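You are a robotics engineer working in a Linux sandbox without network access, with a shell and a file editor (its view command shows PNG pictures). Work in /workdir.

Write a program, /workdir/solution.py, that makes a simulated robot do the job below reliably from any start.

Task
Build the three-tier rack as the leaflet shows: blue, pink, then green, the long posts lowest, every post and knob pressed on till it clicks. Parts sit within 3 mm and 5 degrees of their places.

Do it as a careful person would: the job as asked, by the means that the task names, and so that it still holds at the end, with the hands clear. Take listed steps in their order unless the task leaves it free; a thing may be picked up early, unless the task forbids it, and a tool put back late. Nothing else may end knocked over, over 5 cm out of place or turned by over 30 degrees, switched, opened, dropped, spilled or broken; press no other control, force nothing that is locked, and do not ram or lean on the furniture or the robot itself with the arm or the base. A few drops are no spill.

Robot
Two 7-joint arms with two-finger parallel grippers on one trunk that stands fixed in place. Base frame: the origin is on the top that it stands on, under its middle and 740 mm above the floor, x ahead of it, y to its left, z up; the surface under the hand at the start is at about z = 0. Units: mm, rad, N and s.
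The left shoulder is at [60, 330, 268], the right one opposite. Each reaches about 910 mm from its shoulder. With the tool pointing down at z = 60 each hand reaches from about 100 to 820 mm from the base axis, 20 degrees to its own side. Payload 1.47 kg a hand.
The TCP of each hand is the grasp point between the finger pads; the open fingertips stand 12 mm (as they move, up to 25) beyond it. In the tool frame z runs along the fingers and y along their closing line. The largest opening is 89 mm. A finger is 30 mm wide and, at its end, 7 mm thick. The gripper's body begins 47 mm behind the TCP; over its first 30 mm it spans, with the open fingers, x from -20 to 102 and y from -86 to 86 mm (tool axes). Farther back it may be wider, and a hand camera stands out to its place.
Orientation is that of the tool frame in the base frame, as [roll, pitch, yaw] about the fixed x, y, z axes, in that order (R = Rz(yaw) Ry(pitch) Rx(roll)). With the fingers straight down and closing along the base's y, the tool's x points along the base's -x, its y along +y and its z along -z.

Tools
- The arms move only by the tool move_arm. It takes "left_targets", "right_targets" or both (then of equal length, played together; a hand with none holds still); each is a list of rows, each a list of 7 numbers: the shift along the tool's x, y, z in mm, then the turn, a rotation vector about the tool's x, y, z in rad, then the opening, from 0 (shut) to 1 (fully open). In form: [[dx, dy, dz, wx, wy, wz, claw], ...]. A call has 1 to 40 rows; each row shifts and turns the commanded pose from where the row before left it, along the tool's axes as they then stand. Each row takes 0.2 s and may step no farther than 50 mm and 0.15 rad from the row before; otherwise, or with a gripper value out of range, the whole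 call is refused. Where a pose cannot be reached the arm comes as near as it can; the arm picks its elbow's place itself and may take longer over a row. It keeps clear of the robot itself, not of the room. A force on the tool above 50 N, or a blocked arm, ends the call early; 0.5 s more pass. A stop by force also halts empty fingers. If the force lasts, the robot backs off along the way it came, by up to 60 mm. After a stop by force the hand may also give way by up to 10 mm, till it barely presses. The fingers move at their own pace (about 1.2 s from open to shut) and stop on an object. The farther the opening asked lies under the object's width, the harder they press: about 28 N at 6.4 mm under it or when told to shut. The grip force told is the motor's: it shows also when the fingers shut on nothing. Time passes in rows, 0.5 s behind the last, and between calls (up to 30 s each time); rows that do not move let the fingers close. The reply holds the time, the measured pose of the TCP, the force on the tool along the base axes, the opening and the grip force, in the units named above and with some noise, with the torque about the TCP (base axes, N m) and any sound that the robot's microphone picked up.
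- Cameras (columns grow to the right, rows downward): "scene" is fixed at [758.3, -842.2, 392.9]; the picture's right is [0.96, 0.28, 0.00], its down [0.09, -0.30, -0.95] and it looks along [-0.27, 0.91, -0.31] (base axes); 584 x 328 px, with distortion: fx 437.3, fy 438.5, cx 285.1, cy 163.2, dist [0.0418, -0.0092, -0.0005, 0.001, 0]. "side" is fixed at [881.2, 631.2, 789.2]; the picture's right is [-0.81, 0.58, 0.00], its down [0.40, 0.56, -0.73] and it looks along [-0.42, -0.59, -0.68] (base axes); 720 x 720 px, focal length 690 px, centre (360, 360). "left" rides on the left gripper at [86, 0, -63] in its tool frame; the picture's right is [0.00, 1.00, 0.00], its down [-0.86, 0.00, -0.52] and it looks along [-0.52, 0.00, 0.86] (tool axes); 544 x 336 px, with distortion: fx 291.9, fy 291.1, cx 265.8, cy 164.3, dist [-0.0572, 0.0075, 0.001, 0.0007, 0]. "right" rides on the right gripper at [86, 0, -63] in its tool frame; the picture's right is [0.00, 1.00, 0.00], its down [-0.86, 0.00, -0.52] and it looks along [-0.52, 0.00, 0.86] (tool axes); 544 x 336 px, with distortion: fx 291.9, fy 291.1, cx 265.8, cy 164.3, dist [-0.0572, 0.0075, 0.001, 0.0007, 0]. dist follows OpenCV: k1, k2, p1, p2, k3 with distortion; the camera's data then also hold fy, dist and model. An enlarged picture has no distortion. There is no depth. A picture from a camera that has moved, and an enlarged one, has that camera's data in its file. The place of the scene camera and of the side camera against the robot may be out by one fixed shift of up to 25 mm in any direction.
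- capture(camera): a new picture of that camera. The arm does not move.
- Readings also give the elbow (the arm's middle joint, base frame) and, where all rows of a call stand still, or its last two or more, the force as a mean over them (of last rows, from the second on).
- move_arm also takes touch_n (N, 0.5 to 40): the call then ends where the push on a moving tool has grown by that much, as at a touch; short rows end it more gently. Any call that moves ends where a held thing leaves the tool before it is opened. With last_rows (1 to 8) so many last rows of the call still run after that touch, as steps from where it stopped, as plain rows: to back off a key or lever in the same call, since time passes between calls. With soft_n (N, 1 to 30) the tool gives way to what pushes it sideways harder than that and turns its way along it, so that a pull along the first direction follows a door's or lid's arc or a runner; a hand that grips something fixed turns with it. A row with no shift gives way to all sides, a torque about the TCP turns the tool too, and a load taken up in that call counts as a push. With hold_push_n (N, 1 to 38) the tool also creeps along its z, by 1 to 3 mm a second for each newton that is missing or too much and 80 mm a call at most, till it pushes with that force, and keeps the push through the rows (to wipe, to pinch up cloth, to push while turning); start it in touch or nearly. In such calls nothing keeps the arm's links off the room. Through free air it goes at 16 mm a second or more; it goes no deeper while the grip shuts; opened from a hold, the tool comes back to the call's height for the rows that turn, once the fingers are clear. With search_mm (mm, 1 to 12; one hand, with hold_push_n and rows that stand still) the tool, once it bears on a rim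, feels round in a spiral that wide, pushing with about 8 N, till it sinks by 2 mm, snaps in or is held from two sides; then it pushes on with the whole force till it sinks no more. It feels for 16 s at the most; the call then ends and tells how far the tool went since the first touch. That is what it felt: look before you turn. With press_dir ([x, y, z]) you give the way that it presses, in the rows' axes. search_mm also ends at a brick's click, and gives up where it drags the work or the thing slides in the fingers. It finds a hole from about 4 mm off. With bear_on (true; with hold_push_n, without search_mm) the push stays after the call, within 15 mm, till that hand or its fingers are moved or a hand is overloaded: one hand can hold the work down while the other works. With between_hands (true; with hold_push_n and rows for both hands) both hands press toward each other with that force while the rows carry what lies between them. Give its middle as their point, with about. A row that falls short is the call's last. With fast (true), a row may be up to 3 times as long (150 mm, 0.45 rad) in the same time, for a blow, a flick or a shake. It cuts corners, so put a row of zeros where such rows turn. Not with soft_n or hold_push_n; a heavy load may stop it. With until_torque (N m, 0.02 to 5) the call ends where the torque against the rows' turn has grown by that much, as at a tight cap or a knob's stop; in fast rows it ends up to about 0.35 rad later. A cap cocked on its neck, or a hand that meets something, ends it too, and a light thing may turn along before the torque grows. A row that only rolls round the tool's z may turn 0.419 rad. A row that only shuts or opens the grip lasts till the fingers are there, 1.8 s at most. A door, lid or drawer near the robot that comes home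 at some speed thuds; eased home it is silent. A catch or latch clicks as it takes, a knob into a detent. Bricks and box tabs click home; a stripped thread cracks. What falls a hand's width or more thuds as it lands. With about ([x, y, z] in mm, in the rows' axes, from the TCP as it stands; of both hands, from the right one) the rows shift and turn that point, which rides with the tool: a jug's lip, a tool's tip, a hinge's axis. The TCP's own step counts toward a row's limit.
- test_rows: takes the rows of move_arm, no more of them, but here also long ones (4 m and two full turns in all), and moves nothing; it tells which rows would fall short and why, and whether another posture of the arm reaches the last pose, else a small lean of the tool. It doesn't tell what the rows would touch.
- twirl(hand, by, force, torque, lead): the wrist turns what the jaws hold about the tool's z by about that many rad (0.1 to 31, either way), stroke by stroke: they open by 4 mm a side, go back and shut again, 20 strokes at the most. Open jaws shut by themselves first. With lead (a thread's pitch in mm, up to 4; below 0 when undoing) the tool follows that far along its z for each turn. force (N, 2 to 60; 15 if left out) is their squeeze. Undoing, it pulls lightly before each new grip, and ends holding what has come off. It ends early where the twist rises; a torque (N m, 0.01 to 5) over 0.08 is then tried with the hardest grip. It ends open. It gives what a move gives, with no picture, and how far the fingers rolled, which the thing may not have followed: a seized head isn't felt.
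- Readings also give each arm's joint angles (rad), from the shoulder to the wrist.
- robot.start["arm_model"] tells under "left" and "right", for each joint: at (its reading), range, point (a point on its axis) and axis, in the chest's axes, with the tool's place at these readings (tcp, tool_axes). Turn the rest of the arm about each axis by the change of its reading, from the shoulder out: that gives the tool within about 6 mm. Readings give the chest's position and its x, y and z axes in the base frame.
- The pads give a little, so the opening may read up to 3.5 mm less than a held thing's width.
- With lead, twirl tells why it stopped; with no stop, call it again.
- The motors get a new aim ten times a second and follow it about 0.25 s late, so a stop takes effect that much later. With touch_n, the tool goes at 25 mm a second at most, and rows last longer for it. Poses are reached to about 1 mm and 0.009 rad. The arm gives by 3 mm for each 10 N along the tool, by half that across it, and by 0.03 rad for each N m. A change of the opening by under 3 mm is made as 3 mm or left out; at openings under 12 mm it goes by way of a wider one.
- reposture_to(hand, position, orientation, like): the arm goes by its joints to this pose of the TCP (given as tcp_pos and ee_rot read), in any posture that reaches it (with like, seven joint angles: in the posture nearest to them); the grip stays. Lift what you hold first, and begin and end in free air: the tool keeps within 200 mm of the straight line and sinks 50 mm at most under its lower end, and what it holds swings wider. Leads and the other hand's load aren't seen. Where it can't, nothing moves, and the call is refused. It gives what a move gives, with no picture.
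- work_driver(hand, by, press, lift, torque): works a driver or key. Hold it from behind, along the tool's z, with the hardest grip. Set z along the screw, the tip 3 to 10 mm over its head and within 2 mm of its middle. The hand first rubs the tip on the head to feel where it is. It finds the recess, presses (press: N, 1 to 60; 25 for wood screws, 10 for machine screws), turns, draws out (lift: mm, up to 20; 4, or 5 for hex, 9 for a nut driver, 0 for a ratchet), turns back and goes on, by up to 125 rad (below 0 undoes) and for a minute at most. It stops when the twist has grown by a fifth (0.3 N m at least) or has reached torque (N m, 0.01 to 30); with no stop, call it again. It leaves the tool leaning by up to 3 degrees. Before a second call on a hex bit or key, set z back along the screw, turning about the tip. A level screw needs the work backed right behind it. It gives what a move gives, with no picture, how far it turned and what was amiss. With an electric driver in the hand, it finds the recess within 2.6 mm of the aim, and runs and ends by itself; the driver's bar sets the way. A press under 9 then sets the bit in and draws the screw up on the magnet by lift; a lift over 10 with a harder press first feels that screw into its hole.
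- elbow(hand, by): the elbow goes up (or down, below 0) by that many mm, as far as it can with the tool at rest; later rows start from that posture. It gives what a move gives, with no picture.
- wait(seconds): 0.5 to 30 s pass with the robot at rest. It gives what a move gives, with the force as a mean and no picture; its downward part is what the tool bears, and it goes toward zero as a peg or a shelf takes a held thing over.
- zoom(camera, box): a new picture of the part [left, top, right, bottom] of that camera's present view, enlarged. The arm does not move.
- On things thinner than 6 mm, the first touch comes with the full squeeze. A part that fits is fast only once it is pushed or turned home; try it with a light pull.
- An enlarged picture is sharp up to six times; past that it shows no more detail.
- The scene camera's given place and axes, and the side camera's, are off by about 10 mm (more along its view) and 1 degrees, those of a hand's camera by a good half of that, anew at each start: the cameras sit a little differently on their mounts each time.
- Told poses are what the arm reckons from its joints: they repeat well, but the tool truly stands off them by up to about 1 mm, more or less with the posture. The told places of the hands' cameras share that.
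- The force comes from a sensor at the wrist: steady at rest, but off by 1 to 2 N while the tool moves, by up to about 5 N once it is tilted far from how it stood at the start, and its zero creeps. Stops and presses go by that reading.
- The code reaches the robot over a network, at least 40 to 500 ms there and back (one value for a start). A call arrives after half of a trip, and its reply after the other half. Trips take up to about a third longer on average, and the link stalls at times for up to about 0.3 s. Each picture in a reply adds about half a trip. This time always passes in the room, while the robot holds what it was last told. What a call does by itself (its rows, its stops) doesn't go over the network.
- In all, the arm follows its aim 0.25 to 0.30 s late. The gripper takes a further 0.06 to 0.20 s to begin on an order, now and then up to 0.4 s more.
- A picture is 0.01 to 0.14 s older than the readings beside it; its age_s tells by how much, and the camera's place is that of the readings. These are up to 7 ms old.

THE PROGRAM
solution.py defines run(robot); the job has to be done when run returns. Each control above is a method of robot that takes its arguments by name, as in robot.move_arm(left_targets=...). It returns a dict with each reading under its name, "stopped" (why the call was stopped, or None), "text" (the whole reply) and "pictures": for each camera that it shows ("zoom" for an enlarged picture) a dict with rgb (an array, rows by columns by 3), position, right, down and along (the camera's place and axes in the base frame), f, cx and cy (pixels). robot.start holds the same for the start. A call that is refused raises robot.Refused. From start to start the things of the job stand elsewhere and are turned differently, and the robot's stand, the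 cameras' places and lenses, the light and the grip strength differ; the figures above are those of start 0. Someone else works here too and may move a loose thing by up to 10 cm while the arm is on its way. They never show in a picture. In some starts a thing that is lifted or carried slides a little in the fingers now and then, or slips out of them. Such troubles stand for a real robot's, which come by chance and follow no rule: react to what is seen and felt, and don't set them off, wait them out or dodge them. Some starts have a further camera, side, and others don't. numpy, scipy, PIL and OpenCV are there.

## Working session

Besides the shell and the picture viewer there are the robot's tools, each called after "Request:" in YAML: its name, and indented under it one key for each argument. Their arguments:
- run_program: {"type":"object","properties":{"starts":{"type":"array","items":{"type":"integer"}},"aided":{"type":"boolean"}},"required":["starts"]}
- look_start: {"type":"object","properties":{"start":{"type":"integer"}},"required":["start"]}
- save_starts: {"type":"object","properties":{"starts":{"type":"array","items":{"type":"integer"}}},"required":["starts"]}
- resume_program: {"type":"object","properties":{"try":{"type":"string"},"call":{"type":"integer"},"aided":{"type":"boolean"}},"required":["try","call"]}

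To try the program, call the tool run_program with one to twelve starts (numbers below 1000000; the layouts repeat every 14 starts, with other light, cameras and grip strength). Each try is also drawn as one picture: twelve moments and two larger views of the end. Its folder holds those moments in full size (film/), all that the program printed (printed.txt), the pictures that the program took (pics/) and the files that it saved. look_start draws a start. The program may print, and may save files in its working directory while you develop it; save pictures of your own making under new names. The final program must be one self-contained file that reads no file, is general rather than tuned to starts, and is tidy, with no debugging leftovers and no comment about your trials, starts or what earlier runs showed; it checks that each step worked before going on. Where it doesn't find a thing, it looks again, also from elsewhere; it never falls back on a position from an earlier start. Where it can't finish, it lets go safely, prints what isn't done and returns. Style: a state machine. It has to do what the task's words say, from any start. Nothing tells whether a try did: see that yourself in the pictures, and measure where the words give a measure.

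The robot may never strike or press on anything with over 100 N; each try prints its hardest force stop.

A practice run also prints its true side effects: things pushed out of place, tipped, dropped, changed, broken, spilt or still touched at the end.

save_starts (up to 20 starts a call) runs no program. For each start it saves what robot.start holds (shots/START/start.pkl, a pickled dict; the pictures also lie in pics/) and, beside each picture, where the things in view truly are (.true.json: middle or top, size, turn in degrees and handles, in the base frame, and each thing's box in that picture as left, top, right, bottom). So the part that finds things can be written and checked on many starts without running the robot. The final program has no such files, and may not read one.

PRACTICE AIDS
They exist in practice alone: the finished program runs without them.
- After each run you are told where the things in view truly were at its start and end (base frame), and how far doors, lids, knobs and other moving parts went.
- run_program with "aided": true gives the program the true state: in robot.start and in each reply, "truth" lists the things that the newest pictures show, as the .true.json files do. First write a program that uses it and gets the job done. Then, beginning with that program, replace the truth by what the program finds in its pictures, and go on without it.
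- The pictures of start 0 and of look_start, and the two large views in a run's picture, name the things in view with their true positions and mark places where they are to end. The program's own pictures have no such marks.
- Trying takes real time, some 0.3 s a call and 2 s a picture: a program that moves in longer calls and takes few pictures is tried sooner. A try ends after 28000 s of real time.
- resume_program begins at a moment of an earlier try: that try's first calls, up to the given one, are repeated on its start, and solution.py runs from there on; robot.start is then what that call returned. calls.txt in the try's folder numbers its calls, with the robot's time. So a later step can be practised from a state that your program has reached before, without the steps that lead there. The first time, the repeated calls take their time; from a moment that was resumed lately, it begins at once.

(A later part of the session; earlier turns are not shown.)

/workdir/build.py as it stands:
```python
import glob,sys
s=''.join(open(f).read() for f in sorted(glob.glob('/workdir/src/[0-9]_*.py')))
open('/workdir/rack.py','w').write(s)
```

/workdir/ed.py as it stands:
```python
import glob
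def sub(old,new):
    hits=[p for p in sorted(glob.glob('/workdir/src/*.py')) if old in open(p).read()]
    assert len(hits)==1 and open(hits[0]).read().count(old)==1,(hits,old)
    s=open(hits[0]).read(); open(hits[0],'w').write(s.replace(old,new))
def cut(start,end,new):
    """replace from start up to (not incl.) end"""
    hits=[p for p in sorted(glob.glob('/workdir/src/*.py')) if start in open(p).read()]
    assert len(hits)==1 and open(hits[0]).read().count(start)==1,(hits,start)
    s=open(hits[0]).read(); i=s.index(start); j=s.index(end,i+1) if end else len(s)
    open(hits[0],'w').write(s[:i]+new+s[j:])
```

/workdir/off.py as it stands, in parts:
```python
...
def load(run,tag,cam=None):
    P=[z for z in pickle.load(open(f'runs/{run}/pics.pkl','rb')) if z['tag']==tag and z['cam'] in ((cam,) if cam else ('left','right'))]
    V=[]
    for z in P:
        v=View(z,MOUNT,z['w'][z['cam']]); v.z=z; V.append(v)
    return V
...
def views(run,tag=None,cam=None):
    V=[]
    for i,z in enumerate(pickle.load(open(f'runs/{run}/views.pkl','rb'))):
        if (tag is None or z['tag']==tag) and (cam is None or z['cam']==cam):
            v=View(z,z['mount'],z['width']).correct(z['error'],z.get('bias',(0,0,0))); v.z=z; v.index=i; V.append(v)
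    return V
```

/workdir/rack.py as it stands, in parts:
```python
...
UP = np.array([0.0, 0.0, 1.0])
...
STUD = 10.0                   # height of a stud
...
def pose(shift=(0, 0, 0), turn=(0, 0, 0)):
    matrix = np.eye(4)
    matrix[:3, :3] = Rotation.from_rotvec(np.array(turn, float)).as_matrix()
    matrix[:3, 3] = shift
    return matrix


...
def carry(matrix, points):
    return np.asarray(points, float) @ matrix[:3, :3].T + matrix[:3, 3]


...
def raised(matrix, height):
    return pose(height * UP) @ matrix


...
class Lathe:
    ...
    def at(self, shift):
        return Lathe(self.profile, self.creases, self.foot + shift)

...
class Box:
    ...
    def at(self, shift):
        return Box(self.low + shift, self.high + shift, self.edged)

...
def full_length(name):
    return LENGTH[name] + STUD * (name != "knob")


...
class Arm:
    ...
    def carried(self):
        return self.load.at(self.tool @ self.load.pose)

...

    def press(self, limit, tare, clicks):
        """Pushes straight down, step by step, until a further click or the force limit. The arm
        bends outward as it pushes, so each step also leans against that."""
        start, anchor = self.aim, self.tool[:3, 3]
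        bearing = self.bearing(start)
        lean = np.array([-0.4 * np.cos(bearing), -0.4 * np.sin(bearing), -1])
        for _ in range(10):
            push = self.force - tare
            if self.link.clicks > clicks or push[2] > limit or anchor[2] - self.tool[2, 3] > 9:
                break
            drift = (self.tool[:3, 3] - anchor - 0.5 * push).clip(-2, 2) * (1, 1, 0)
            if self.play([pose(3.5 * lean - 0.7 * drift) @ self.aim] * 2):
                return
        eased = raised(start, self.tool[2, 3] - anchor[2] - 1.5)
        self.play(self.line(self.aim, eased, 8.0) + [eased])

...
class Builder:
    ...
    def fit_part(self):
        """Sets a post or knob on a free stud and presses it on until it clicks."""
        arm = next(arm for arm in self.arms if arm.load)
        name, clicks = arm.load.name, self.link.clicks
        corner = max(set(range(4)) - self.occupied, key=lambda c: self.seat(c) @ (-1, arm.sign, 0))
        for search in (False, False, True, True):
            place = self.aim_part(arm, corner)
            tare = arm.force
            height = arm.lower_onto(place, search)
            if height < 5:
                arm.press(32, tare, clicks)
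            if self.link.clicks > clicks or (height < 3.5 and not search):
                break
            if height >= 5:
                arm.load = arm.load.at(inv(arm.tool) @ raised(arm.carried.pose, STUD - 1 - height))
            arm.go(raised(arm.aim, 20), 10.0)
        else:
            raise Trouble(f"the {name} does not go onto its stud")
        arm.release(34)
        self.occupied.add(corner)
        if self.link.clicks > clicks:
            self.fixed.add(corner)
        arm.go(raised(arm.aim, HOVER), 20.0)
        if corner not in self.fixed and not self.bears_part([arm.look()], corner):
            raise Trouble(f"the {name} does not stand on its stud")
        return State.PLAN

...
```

Request:
run_program:
  starts: [58,67]
  aided: true

```text
start 58: the program ran to its end; ended at 859 s after 525 calls; force stops 0; side effects: none; picture: runs/012_start58/film.png
truly, at the start (base frame, mm): pink rack tier middle [330.0, 367.0, 30.0], turned -14.0 degrees; green rack tier middle [356.0, -316.0, 30.0], turned -25.0 degrees; long post middle [560.0, -105.0, 52.0], turned -90.0 degrees; long post middle [530.0, -165.0, 52.0], turned -90.0 degrees; long post middle [560.0, -225.0, 52.0], turned -90.0 degrees; long post middle [530.0, -285.0, 52.0], turned -90.0 degrees; short post middle [560.0, 195.0, 42.0], turned -90.0 degrees; short post middle [494.0, 350.0, 22.0], turned 81.0 degrees; short post middle [424.0, 186.0, 22.0], turned -179.0 degrees; short post middle [560.0, 247.0, 22.0], turned -163.0 degrees; rack knob middle [495.0, 213.0, 23.0], turned 176.0 degrees; rack knob middle [391.0, -84.0, 23.0], turned 12.0 degrees; rack knob middle [553.0, -33.0, 23.0], turned 166.0 degrees; rack knob middle [557.0, 145.0,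 23.0], turned 158.0 degrees; blue rack tier middle [410.0, 45.0, 30.0], turned 90.0 degrees; black kit board middle [460.0, 45.0, 11.0], turned 90.0 degrees
truly, at the end (base frame, mm): pink rack tier middle [411.0, 44.0, 126.0], turned 90.0 degrees; green rack tier middle [411.0, 44.0, 202.0], turned 90.0 degrees; long post middle [353.0, -48.0, 78.0], turned -91.0 degrees; long post middle [354.0, 136.0, 78.0], turned -91.0 degrees; long post middle [467.0, -48.0, 78.0], turned -92.0 degrees; long post middle [468.0, 136.0, 78.0], turned -91.0 degrees; short post middle [354.0, 137.0, 164.0], turned -89.0 degrees; short post middle [353.0, -47.0, 164.0], turned -2.0 degrees; short post middle [467.0, -48.0, 164.0], turned 177.0 degrees; short post middle [468.0, 136.0, 164.0], turned 176.0 degrees; rack knob middle [468.0, 136.0, 221.0], turned 29.0 degrees; rack knob middle [467.0, -48.0, 221.0], turned 161.0 degrees; rack knob middle [353.0, -47.0, 221.0], turned 165.0 degrees; rack knob middle [354.0, 137.0, 221.0], turned 145.0 degrees; blue t-shirt middle [235.0, -549.0, 28.0], its own corners (two of the hem, then the upper outer ends) [[298.0, -567.0, 2.0], [269.0, -480.0, 2.0], [239.0, -453.0, 1.0], [279.0, -631.0, 1.0]], the middle of its top edge [135.0, -528.0, 2.0], 20% lying open
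HAND_OVER: the short post slipped out of the left hand
The rack is built.
real 1211 s, 115 views

start 67: the program ran to its end; ended at 1250 s after 637 calls; force stops 0; side effects: none; picture: runs/012_start67/film.png
truly, at the start (base frame, mm): pink rack tier middle [338.0, 260.0, 30.0], turned -175.0 degrees; green rack tier middle [360.0, -400.0, 30.0], turned 122.0 degrees; long post middle [560.0, -205.0, 52.0], turned -90.0 degrees; long post middle [530.0, -265.0, 52.0], turned -90.0 degrees; long post middle [560.0, -325.0, 52.0], turned -90.0 degrees; long post middle [530.0, -385.0, 52.0], turned -90.0 degrees; short post middle [514.0, -131.0, 22.0], turned 134.0 degrees; short post middle [430.0, 98.0, 22.0], turned 78.0 degrees; short post middle [485.0, 274.0, 22.0], turned -21.0 degrees; short post middle [539.0, 108.0, 22.0], turned -111.0 degrees; rack knob middle [560.0, -163.0, 23.0], turned 46.0 degrees; rack knob middle [571.0, -11.0, 23.0], turned 6.0 degrees; rack knob middle [494.0, 100.0, 23.0], turned -135.0 degrees; rack knob middle [514.0, -51.0, 23.0], turned 23.0 degrees; blue rack tier middle [410.0, -55.0, 30.0], turned 90.0 degrees; black kit board middle [460.0, -55.0, 11.0], turned 90.0 degrees
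truly, at the end (base frame, mm): pink rack tier middle [410.0, -56.0, 126.0], turned -90.0 degrees; green rack tier middle [411.0, -55.0, 202.0], turned -90.0 degrees; long post middle [354.0, -148.0, 78.0], turned -90.0 degrees; long post middle [468.0, -147.0, 78.0], turned -90.0 degrees; long post middle [466.0, 37.0, 78.0], turned -90.0 degrees; long post middle [352.0, 36.0, 78.0], turned -64.0 degrees; short post middle [353.0, 36.0, 164.0], turned -176.0 degrees; short post middle [467.0, 37.0, 164.0], turned -160.0 degrees; short post middle [468.0, -147.0, 164.0], turned 176.0 degrees; short post middle [354.0, -148.0, 164.0], turned 176.0 degrees; rack knob middle [354.0, -148.0, 221.0], turned 44.0 degrees; rack knob middle [468.0, -147.0, 221.0], turned 5.0 degrees; rack knob middle [353.0, 36.0, 221.0], turned -134.0 degrees; rack knob middle [467.0, 37.0, 221.0], turned 67.0 degrees; blue t-shirt middle [235.0, -649.0, 28.0], its own corners (two of the hem, then the upper outer ends) [[298.0, -667.0, 2.0], [269.0, -580.0, 2.0], [239.0, -553.0, 1.0], [279.0, -731.0, 1.0]], the middle of its top edge [135.0, -628.0, 2.0], 20% lying open
FIT_PART: the long post slipped out of the right hand
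FIT_PART: the short post slipped out of the right hand
FIT_PART: the short post slipped out of the right hand
The rack is built.
real 1725 s, 141 views
```

```bash
cd /workdir; python3 stock.py 012; python3 kin.py 012; for s in 58 67; do echo $s; grep -hE "^(!!|LOWER|TAMPED|== PICK)|reposture<.*like" runs/012_start$s/log.txt | sed -E "s/\{'hand.*\} / /; s/array//; s/ +/ /g; s/ F \[.*q / q /" | cut -c1-150; done
```

```text
t58 v 0 stock 0 set() set() 
t58 v 58 stock 1 {0} {0} 
t67 v 0 stock 0 set() set() 
t67 v 35 stock 0 {1, 2} {1, 2} 
t67 v 74 stock 1 {1} {1} 
t67 v 98 stock 1 {0, 1, 2} {0, 1, 2} 
58
 t15.7 r reposture<park<look_around<calibrate 0 [469.8, -469.8, 319.7] [-3.142, 0.0, 0.0] q [0.1, -0.2, -0.4, 1.9, -0.1, 1.4, -0.3] e 564.9 
 t33.5 l reposture<park<look_around<calibrate 0 [470.3, 469.3, 319.8] [3.141, 0.002, -0.002] q [0.1, -0.2, -0.4, 1.9, -0.1, 1.4, -0.3] e 565.0 
== PICK ('left', 'short post', ([454.73, 186.21, 21.5 ]), 'merit 16.7', 34.0, 'moving_grasps', 'pitch 0.00')
== PICK ('right', 'long post', ([ 560.27, -105.65, 12. ]), 'merit 18.0', 34.0, 'fitting_grasps', 'pitch 0.00')
LOWER long post 1.9 False off [0.69 0.51 1.91] F [0.3 0.2 0.6]
== PICK ('right', 'long post', ([ 560.05, -225.63, 12. ]), 'merit 18.0', 34.0, 'fitting_grasps', 'pitch 0.00')
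LOWER long post 1.5 False off [-0.11 0.35 1.54] F [-0.2 0.4 0.7]
== PICK ('right', 'long post', ([ 530.16, -165.63, 12. ]), 'merit 18.0', 34.0, 'fitting_grasps', 'pitch 0.00')
LOWER long post 2.3 False off [0.57 0.36 2.34] F [0.1 0.1 0.2]
== PICK ('right', 'long post', ([ 529.82, -285.51, 12. ]), 'merit 18.0', 34.0, 'fitting_grasps', 'pitch 0.00')
LOWER long post 1.0 False off [0. 0.4 0.96] F [0.2 0.2 0.8]
== PICK ('left', 'pink', ([330.55, 366.58, 12.05]), 'merit 16.9', 18.0, 'fitting_grasps', 'pitch -0.00')
LOWER pink 8.7 False off [-0.01 -0.35 8.66] F [ 0. 0.2 -1.2]
LOWER pink 0.0 False off [ 0.27 -0.62 0. ] F [-0.2 0.4 0.2]
== PICK ('left', 'short post', ([560.61, 194.48, 12. ]), 'merit 18.0', 34.0, 'fitting_grasps', 'pitch 0.00')
LOWER short post 1.2 False off [ 0.69 -0.06 1.22] F [-0.1 0. 0.5]
== PICK ('left', 'short post', ([489.6 , 320.34, 21.5 ]), 'merit 17.6', 34.0, 'fitting_grasps', 'pitch 0.00')
!! TROUBLE the short post slipped out of the left hand
== PICK ('left', 'short post', ([421.7 , 255.46, 21.5 ]), 'merit 16.6', 34.0, 'moving_grasps', 'pitch 0.00')
== PICK ('left', 'short post', ([421.75, 292.4 , 21.5 ]), 'merit 17.4', 34.0, 'fitting_grasps', 'pitch 0.00')
LOWER short post 1.7 False off [ 0.73 -0.23 1.65] F [ 0.3 -0.3 0.5]
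== PICK ('left', 'short post', ([423.29, 251.13, 21.5 ]), 'merit 17.0', 34.0, 'fitting_grasps', 'pitch 0.00')
LOWER short post 1.3 False off [0.37 0.42 1.3 ] F [0.3 0.4 0.6]
== PICK ('left', 'short post', ([589.29, 256.71, 21.5 ]), 'merit 16.4', 34.0, 'fitting_grasps', 'pitch 0.00')
LOWER short post 9.7 False off [0.16 0.17 9.65] F [0.5 0.1 0.6]
LOWER short post -0.1 False off [-0.02 -0.46 -0.13] F [-0.1 0.3 1. ]
== PICK ('right', 'green', ([ 355.63, -316.77, 12.21]), 'merit 16.6', 18.0, 'fitting_grasps', 'pitch 0.00')
LOWER green 0.6 False off [0.27 0.7 0.61] F [ 0. -0.7 0.6]
== PICK ('left', 'knob', ([557.31, 144.29, 12. ]), 'merit 17.7', 34.0, 'fitting_grasps', 'pitch 0.00')
LOWER knob 1.2 False off [0.47 0.03 1.19] F [-0.4 0.1 0.6]
== PICK ('right', 'knob', ([553.48, -33.66, 12. ]), 'merit 17.4', 34.0, 'fitting_grasps', 'pitch 0.00')
LOWER knob 1.9 False off [0.14 0.4 1.86] F [0.3 0.1 0.6]
== PICK ('left', 'knob', ([495.68, 212.64, 12. ]), 'merit 14.2', 34.0, 'fitting_grasps', 'pitch 0.00')
LOWER knob 11.9 False off [ 0.27 -0.13 11.94] F [-0.3 0. 0.3]
LOWER knob 11.5 False off [ 0.59 0.32 11.48] F [-0.4 0.1 0.4]
LOWER knob 2.9 True off [ 0.29 -0.62 2.9 ] F [-0.6 0. 0.3]
== PICK ('right', 'knob', ([391.68, -84.86, 12. ]), 'merit 3.9', 34.0, 'fitting_grasps', 'pitch -0.35')
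LOWER knob 1.7 False off [-0.11 0.92 1.68] F [0.4 0.3 1. ]
67
 t9.7 l reposture<park<look_around<calibrate 0 [470.4, 469.8, 320.0] [-3.14, -0.004, -0.004] q [0.1, -0.2, -0.4, 2.0, -0.1, 1.3, -0.3] e 565.0 
 t21.1 r reposture<park<look_around<calibrate 0 [470.0, -469.6, 320.4] [3.142, -0.003, 0.002] q [0.1, -0.2, -0.4, 1.9, -0.1, 1.4, -0.3] e 565.1 
== PICK ('left', 'short post', ([423.39, 68.3 , 21.5 ]), 'merit 17.5', 34.0, 'moving_grasps', 'pitch 0.00')
== PICK ('left', 'short post', ([549.76, 135.61, 21.5 ]), 'merit 4.0', 34.0, 'moving_grasps', 'pitch 0.52')
== PICK ('right', 'long post', ([ 559.81, -205.56, 12. ]), 'merit 18.0', 34.0, 'fitting_grasps', 'pitch 0.00')
LOWER long post 1.8 False off [-0.24 0.62 1.81] F [-0.5 -0.1 -0.5]
== PICK ('right', 'long post', ([ 529.75, -265.45, 12. ]), 'merit 18.0', 34.0, 'fitting_grasps', 'pitch 0.00')
LOWER long post 1.8 False off [ 0.05 -0.06 1.85] F [-0.3 0.1 -0.2]
== PICK ('right', 'long post', ([ 529.58, -385.57, 12. ]), 'merit 18.0', 34.0, 'fitting_grasps', 'pitch 0.00')
!! TROUBLE the long post slipped out of the right hand
== PICK ('right', 'short post', ([ 533.02, -154.71, 21.5 ]), 'merit 9.5', 34.0, 'moving_grasps', 'pitch -0.18')
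== PICK ('right', 'long post', ([ 502.31, -317.96, 12. ]), 'merit 17.5', 34.0, 'fitting_grasps', 'pitch 0.00')
LOWER long post 1.7 False off [0.24 0.55 1.73] F [-0.6 0.2 -0.6]
== PICK ('right', 'long post', ([ 559.69, -325.45, 12. ]), 'merit 18.0', 34.0, 'fitting_grasps', 'pitch 0.00')
LOWER long post 1.0 False off [-0.09 0.54 0.99] F [-0.5 0. -0.4]
== PICK ('left', 'pink', ([338.25, 259.07, 11.96]), 'merit 16.6', 18.0, 'fitting_grasps', 'pitch -0.00')
LOWER pink -1.0 False off [ 0.54 -0.53 -1.01] F [ 0. 0.3 -0.2]
== PICK ('left', 'short post', ([595.43, 171.11, 21.5 ]), 'merit 17.4', 34.0, 'fitting_grasps', 'pitch 0.00')
 t523.3 l reposture<park<hand_over<g 0 [469.9, 470.1, 319.7] [-3.14, -0.002, -0.004] q [0.0, -0.2, -0.3, 2.0, -0.1, 1.3, -0.3] e 565.0 
LOWER short post 1.6 False off [0.64 0.4 1.55] F [-0.7 0. -0.4]
== PICK ('left', 'short post', ([456.87, 282.71, 21.5 ]), 'merit 17.1', 34.0, 'fitting_grasps', 'pitch 0.00')
!! TROUBLE the short post slipped out of the right hand
== PICK ('left', 'short post', ([444.17, 259.2 , 21.5 ]), 'merit 17.8', 34.0, 'fitting_grasps', 'pitch 0.00')
LOWER short post 1.1 False off [0.66 0.01 1.13] F [-0.8 -0.1 -0.7]
== PICK ('right', 'short post', ([ 586.02, -116.57, 21.5 ]), 'merit 16.7', 34.0, 'fitting_grasps', 'pitch 0.00')
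LOWER short post 2.1 False off [ 0.34 -0.29 2.06] F [0.4 0.5 0. ]
== PICK ('left', 'short post', ([405.44, 117.3 , 21.5 ]), 'merit 13.2', 28.0, 'fitting_grasps', 'pitch 0.00')
!! TROUBLE the short post slipped out of the right hand
 t896.7 r reposture<park<look_around<survey 0 [470.2, -469.5, 320.0] [3.14, -0.002, 0.0] q [0.1, -0.2, -0.4, 2.0, -0.1, 1.4, -0.3] e 565.1 
== PICK ('left', 'short post', ([433.37, 189.57, 21.5 ]), 'merit 17.6', 34.0, 'fitting_grasps', 'pitch 0.00')
LOWER short post 0.8 False off [-0.2 0.13 0.82] F [-0.8 -0.3 -0.5]
== PICK ('right', 'green', ([ 359.42, -400.25, 12.13]), 'merit 17.2', 18.0, 'fitting_grasps', 'pitch 0.00')
LOWER green -0.1 False off [ 0.21 0.07 -0.13] F [-0.5 -0.2 -0.8]
 t1024.1 r reposture<park<travel<look_on 0 [469.8, -470.2, 319.8] [3.141, 0.004, 0.0] q [0.1, -0.2, -0.4, 1.9, -0.1, 1.4, -0.3] e 564.8 
== PICK ('right', 'knob', ([ 559.89, -163.56, 12. ]), 'merit 18.0', 34.0, 'fitting_grasps', 'pitch 0.00')
LOWER knob 1.3 False off [0.46 0.39 1.32] F [-0.8 -0.3 -1.2]
TAMPED 0.1
== PICK ('right', 'knob', ([571.07, -11.86, 12. ]), 'merit 18.0', 34.0, 'fitting_grasps', 'pitch 0.00')
LOWER knob 1.5 False off [-0.08 0.73 1.54] F [-0.9 -0.1 -0.9]
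== PICK ('left', 'knob', ([493.73, 99.99, 12. ]), 'merit 13.5', 34.0, 'fitting_grasps', 'pitch 0.18')
LOWER knob 1.4 False off [ 0.5 -0.35 1.41] F [-0.5 0.6 0.7]
== PICK ('right', 'knob', ([513.97, -51.32, 12. ]), 'merit 8.5', 34.0, 'fitting_grasps', 'pitch -0.35')
LOWER knob 0.6 False off [ 0.04 -0.08 0.59] F [-1. -0.7 -0.7]Traceback (most recent call last):
  File "/workdir/kin.py", line 18, in <module>
    Rw=[r for r in rows(d) if r[1]==side]
                   ~~~~^^^
  File "/workdir/kin.py", line 13, in rows
    if m and 'press_dir' not in l and not m[3].startswith('rest'): yield float(m[1]),{'l':'left','r':'right'}[m[2]],m[3],*[np.array(eval(m[k])) for k in (5,6,7)]
                                                                                                                                    ~~~~^^^^^^
  File "<string>", line 1
    470.0, -470.0, 320.0], 'like': [0.1, -0.2, -0.4, 2.0, -0.1, 1.4, -0.3], 'orientation': [3.141592653589793, 0.0, 0.0]} [469.8, -469.8, 319.7
                        ^
SyntaxError: unmatched ']'
```

```bash
cd /workdir && python3 lg.py 012_58 "LOWER knob 11.9" 19 18 | grep -v creep; python3 lg.py 012_67 "LOWER knob 1.3" 0 24 | cut -c1-170
```

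```text
--- runs/012_start58
 fit123 fit_part<examine knob [101] s 1.00 foot [495.7 212.72 12.35] d [0.02 0.08 0.35] turn [0.3 -0.08 -0.01] axis [-0.15 -0.52 100.]
 t749.3 l move<travel 3 [494.5 211.7 79.7] [-3.14 0.00 1.30] F [-0.5 -0.2 0.0] w 34.0 0.0 
 t751.9 l feel<pick 9 [494.5 211.8 44.2] [-3.14 0.00 1.30] F [-0.4 0.0 0.0] w 34.0 0.0 
 t753.1 l grip<take<pick 1 [494.4 211.8 44.1] [-3.14 0.00 1.30] F [-0.4 -0.1 -0.3] w 18.4 27.4 
 t754.8 l move<go 5 [494.7 211.9 80.0] [-3.14 0.00 1.30] F [-0.4 -0.1 -0.1] w 18.8 28.1 
== FIT_PART 
 t762.5 l move<travel 34 [466.9 137.6 276.2] [3.14 0.00 -1.3] F [-0.3 -0.1 -0.3] w 18.8 28.3 
 fit124 see_part<aim_part knob [102] s 0.88 foot [468.01 132.96 244.38] d [0.48 -3. -0.07] turn [0.07 0.06 -0.] axis [0.17 0.26 100.]
 fit125 see_part<aim_part knob [102] s 0.88 foot [468.01 132.94 244.4] d [0.48 -3.03 -0.05] turn [0.09 0.07 -0.] axis [0.18 0.22 100.]
 fit126 see_part<aim_part knob [102] s 0.86 foot [467.83 133.68 243.44] d [0.3 -2.28 -1.01] turn [-0.06 0.01 -0.] axis [0.08 0.47 100.]
 fit127 see_part<aim_part knob [102] s 0.90 foot [467.96 133.14 244.37] d [0.43 -2.82 -0.08] turn [1.21 0.37 -0.] axis [0.71 -1.73 99.98]
 fit128 track_rack<aim_part rack [102] s 0.91 foot [410.18 44.35 12.09] d [-0.65 0.3 0.09] turn [0.01 0.01 0.1] axis [0.02 -0.02 100.]
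 fit129 aim_part<fit_part knob [102 103] s 0.85 foot [467.95 133.07 244.27] d [-0.06 0.1 -0.1] turn [0.28 0.13 -0.] axis [0.39 -0.23 100.]
 fit130 track_rack<aim_part rack [103] s 0.99 foot [410.23 44.36 12.03] d [0.01 0.05 0.03] turn [0.01 -0.01 -0.01] axis [-0.01 -0.01 100.]
 t768.9 l feel<lower_onto<lower2 10 [466.7 140.9 254.1] [3.14 0.0 -1.3] F [-0.3 0.0 0.3] w 18.8 28.4 STOP4 touch
LOWER knob 11.9 False off [0.27 -0.13 11.94] F [-0.3 0. 0.3]
 t770.4 l move<go 4 [466.5 141.0 273.9] [3.14 0.0 -1.3] F [-0.3 0.2 -0.2] w 18.8 27.6 
 t771.6 l move<travel 3 [465.4 140.9 278.6] [3.14 0.0 -1.30] F [-0.1 0.1 -0.2] w 18.8 27.5 
 fit131 see_part<aim_part knob [104] s 0.62 foot [465.75 138.06 243.54] d [-0.69 2.01 0.04] turn [-0.05 -0.03 -0.] axis [0.12 0.77 100.]
 fit132 see_part<aim_part knob [104] s 0.62 foot [465.75 138.08 243.53] d [-0.69 2.03 0.03] turn [-0.08 -0.03 -0.] axis [0.1 0.81 100.]
 fit133 see_part<aim_part knob [104] s 0.86 foot [466.18 136.12 246.21] d [-0.25 0.07 2.71] turn [0.02 0.03 -0.01] axis [0.22 0.63 100.]
 fit134 see_part<aim_part knob [104] s 0.80 foot [465.68 138.69 243.27] d [-0.75 2.64 -0.23] turn [3.51 0.96 -0.01] axis [1.84 -5.45 99.83]
 fit135 track_rack<aim_part rack [104] s 0.93 foot [410.12 44.15 12.06] d [-0.09 -0.19 0.06] turn [0.01 0.01 -0.11] axis [0.02 -0.01 100.]
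 fit136 aim_part<fit_part knob [104 105] s 0.89 foot [466.16 136.12 246.18] d [-0.03 -0. -0.03] turn [0.07 0.04 -0.] axis [0.28 0.51 100.]
 fit137 track_rack<aim_part rack [105] s 0.99 foot [410.15 44.17 12.02] d [-0.01 0.04 0.02] turn [0. -0.01 -0.01] axis [-0.01 -0.01 100.]
 t777.8 l feel<lower_onto<lower2 10 [467.2 140.9 253.8] [3.14 0.0 -1.3] F [-0.4 0.1 0.4] w 18.8 27.5 STOP3 touch
LOWER knob 11.5 False off [0.59 0.32 11.48] F [-0.4 0.1 0.4]
 t779.2 l move<go 4 [466.8 140.8 273.6] [3.14 0.0 -1.3] F [-0.5 -0.2 0.0] w 18.8 28.1 
 t780.5 l move<travel 3 [465.8 140.4 278.5] [3.14 0.0 -1.30] F [-0.5 -0.2 0.0] w 18.8 28.1 
 fit138 see_part<aim_part knob [106] s 0.65 foot [466.13 137.56 243.77] d [-0.64 1.87 0.07] turn [-0.13 -0.03 -0.] axis [0.24 0.89 100.]
--- runs/012_start67
LOWER knob 1.3 False off [0.46 0.39 1.32] F [-0.8 -0.3 -1.2]
 t1062.4 r press<fit_part 2 [352.6 -147.8 242.8] [3.13 -0.00 1.29] F [0.5 0.5 3.0] w 18.9 28.5 
 t1063.7 r press<fit_part 2 [353.0 -147.9 242.6] [3.13 -0.01 1.29] F [-0.7 -0.6 9.5] w 18.9 28.3 
 t1065.0 r press<fit_part 2 [353.0 -148.0 242.6] [3.13 -0.01 1.29] F [-1.1 -0.1 14.3] w 18.9 28.6 
 t1066.3 r press<fit_part 2 [353.0 -147.6 242.4] [3.12 -0.02 1.29] F [-1.2 -1.8 20.4] w 18.9 28.0 
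 t1067.7 r press<fit_part 2 [352.7 -148.0 240.9] [3.12 -0.02 1.29] F [-0.2 0.5 21.8] w 18.9 27.4 
 t1069.0 r press<fit_part 2 [352.6 -148.2 237.2] [3.12 -0.02 1.29] F [0.0 0.6 22.0] w 18.9 27.5 
 t1070.2 r press<fit_part 2 [352.1 -148.0 234.7] [3.12 -0.02 1.29] F [0.0 -0.8 24.2] w 18.9 27.9 
 t1071.6 r press<fit_part 2 [352.4 -148.0 234.6] [3.12 -0.02 1.29] F [-2.8 -1.4 30.2] w 18.9 27.8 
 t1072.9 r press<fit_part 2 [352.4 -148.1 234.5] [3.12 -0.03 1.29] F [-4.0 -1.5 35.3] w 18.9 28.1 
 t1074.8 r press<fit_part 5 [353.2 -147.7 234.9] [3.13 -0.01 1.29] F [-2.0 -0.9 2.8] w 18.9 28.1 
 t1076.7 r grip<release<fit_part 1 [353.1 -147.8 235.0] [3.14 -0.00 1.29] F [-0.8 -0.4 -1.6] w 33.9 0.0 
 t1078.6 r move<go 5 [352.8 -147.9 287.9] [3.14 -0.00 1.29] F [-0.8 -0.4 -1.6] w 33.9 0.0 
== PRESS_HOME 
== TAMP 
 t1080.6 r move<travel 3 [352.4 -148.2 281.5] [3.13 -0.00 1.29] F [-0.9 -0.2 -1.6] w 0.0 22.1 
 t1083.7 r feel<tamp 12 [353.0 -147.5 258.1] [3.13 -0.00 1.29] F [-1.0 -0.3 -1.0] w 0.0 22.5 STOP11 touch
 t1085.0 r press<tamp 2 [352.5 -147.9 257.9] [3.12 -0.00 1.29] F [0.0 0.2 2.7] w 0.0 21.9 
 t1086.3 r press<tamp 2 [352.7 -147.8 257.7] [3.12 -0.01 1.29] F [-1.1 -0.3 9.3] w 0.0 21.7 
 t1087.5 r press<tamp 2 [352.8 -147.8 257.6] [3.12 -0.01 1.29] F [-1.3 -0.2 14.2] w 0.0 22.2 
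 t1088.8 r press<tamp 2 [352.9 -148.1 257.4] [3.12 -0.01 1.29] F [-1.6 -0.3 18.9] w 0.0 21.9 
 t1090.2 r press<tamp 2 [352.0 -148.1 256.2] [3.11 -0.01 1.29] F [0.2 -0.9 23.2] w 0.0 22.3 {'heard': 'snap'}
 t1091.8 r press<tamp 4 [353.0 -147.8 256.6] [3.13 -0.00 1.29] F [-2.2 -0.8 2.2] w 0.0 21.8 
 t1093.7 r move<go 5 [352.6 -147.6 296.2] [3.13 -0.00 1.29] F [-0.8 -0.3 -1.7] w 0.0 22.6 
TAMPED 0.1
```

```bash
cd /workdir && cat inhand.py; cat > t5.py <<'EOF'
from off import *
import sys,glob
for d in sorted(glob.glob(f'runs/{sys.argv[1]}*')):
    V=views(d[5:]); F=pickle.load(open(d+'/fits.pkl','rb')); seen=set()
    for i,f in enumerate(F):
        if f['who'].startswith('see_part') and f['views'][0] not in seen:
            v=V[f['views'][0]]; seen.add(v.index); b=f['body']; c=lambda b:carry(b.pose,full_length(b.name)/2*UP)
            G=[g for g in F[i:i+4] if g['who']==f['who'] and g['views']==f['views']]
            T=[t for t in v.z['truth'] or [] if b.name in t['name'] and norm(t['centre']-c(b))<25]
            R=f['pivot'][:3,:3].T
            if T and (norm(T[0]['centre']-c(b))>float(sys.argv[2]) or f['support']<0.7):
                print(d[-2:],'fit',i,'v',v.index,f['who'][9:],b.name[:5],'true-prior',np.round(R@(T[0]['centre']-c(b)),1),'tilt',T[0]['tilt'],'fit-prior',np.round(R@(c(f['result'])-c(b)),1),[round(g['support'],2) for g in G])
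EOF
python3 t5.py 012 1.6
```

```text
"""truth vs. estimate of held parts"""
from off import *
import sys,glob
for d in sorted(glob.glob(f'runs/{sys.argv[1]}*')):
    run=d[5:]; Z=pickle.load(open(d+'/views.pkl','rb')); F=pickle.load(open(d+'/fits.pkl','rb')); seen=set()
    for i,f in enumerate(F):
        if f['who'].startswith(('see_load','see_tier')) and f['views'][0] not in seen and len(f['views'])==1:
            seen.add(f['views'][0]); z=Z[f['views'][0]]; b=f['body']
            H={'knob':22,'long post':80,'short post':60}.get(b.name,36)
            c=carry(b.pose,[0,0,H/2]); T=[t for t in z['truth'] if b.name in t['name']]
            if not T: continue
            t=min(T,key=lambda t:norm(t['centre']-c)); e=(t['centre']-c)@f['pivot'][:3,:3]
            last=[g for g in F if g['who']==f['who'] and g['views']==f['views']][-1]; r=last['result']
            e2=(t['centre']-carry(r.pose,[0,0,H/2]))@f['pivot'][:3,:3]
            if norm(e)>2.5 or norm(e2)>2.5 or last['support']<.6: print(run[-7:],'fit',i,b.name,f['who'][9:13],'truth-prior',e.round(1),'tilt',t.get('tilt'),'%.0f'%np.degrees(np.arccos(b.axis[2])),'| truth-est',e2.round(1),'%.0f'%np.degrees(np.arccos(r.axis[2])),'s %.2f %.2f'%(f['support'],last['support']))
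58 fit 66 v 70 hand_over short true-prior [-0.3 -0.3  1.7] tilt 48 fit-prior [-0.5 -0.   1.9] [0.98]
58 fit 94 v 81 aim_part short true-prior [ 0.3 -0.5 -1.5] tilt 2 fit-prior [-1.5 -0.4 -0.1] [0.9, 0.93, 0.8, 0.67]
58 fit 124 v 102 aim_part knob true-prior [ 1.1 -0.2  1.4] tilt 1 fit-prior [3.  0.3 0. ] [0.88, 0.88, 0.86, 0.9]
58 fit 131 v 104 aim_part knob true-prior [-1.9 -0.1 -1.5] tilt 0 fit-prior [-2.1  0.1 -0. ] [0.62, 0.62, 0.86, 0.8]
58 fit 138 v 106 aim_part knob true-prior [-1.1 -0.5 -1.3] tilt 0 fit-prior [-2.   0.1 -0.1] [0.65, 0.65, 0.86, 0.85]
58 fit 146 v 109 aim_part knob true-prior [-0.2  0.2  0.8] tilt 1 fit-prior [ 0.  -0.3  0. ] [0.67, 0.67, 0.76, 0.7]
67 fit 24 v 28 aim_part long  true-prior [-1.   0.7  1. ] tilt 0 fit-prior [ 0.7 -0.   0. ] [0.97, 0.97, 0.97, 0.97]
67 fit 63 v 65 hand_over short true-prior [1.7 1.5 1.6] tilt 45 fit-prior [1.8 1.4 1.5] [0.96]
67 fit 64 v 66 aim_part short true-prior [-1.   0.9  2.3] tilt 0 fit-prior [ 0.3 -0.1  1.7] [1.0, 1.0, 1.0, 1.0]
67 fit 73 v 69 hand_over short true-prior [1.4 1.3 1.7] tilt 45 fit-prior [2.  1.2 1.4] [0.95]
67 fit 79 v 85 hand_over short true-prior [1.4 0.5 1.2] tilt 45 fit-prior [1.5 1.2 1.5] [0.97]
67 fit 99 v 93 hand_over short true-prior [-0.2 -1.2  1.3] tilt 45 fit-prior [-0.6 -0.9  1.3] [0.98]
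67 fit 105 v 109 hand_over short true-prior [0.8 0.6 1.4] tilt 46 fit-prior [1.5 1.  1.7] [0.96]
67 fit 144 v 135 aim_part knob true-prior [ 0.1 -0.3  0.3] tilt 1 fit-prior [1.9 0.2 0. ] [0.56, 0.67, 0.76, 0.56]
```

```bash
cd /workdir && cat > e9.py <<'EOF'
from ed import *
sub('''                arm.load = arm.load.at(inv(arm.tool) @ raised(arm.carried.pose, STUD - 1 - height))
''','''                arm.correct_depth(STUD - height)
''')
sub('''    def press(self, limit''','''    def correct_depth(self, rise):
        """Takes the load to be that much higher than it seemed, on the same line of sight."""
        ray = self.carried.foot - (self.tool @ self.mount)[:3, 3]
        self.load = self.load.at(inv(self.tool) @ pose(ray * rise / ray[2]) @ self.carried.pose)

    def press(self, limit''')
EOF
python3 e9.py; python3 build.py; python3 chk.py | grep -v "unused local"; sed -i "s/'press_dir' not in l/'press_dir' not in l and 'like' not in l/" kin.py; cp -r src old/src_v2
```

```text
unused globals set()
unknown attrs {'start', 'fun', 'default_rng', 'x', 'normal', 'Refused', 'choice'}
unused attrs set()
long lines [725, 1196, 1268] of 1870
```

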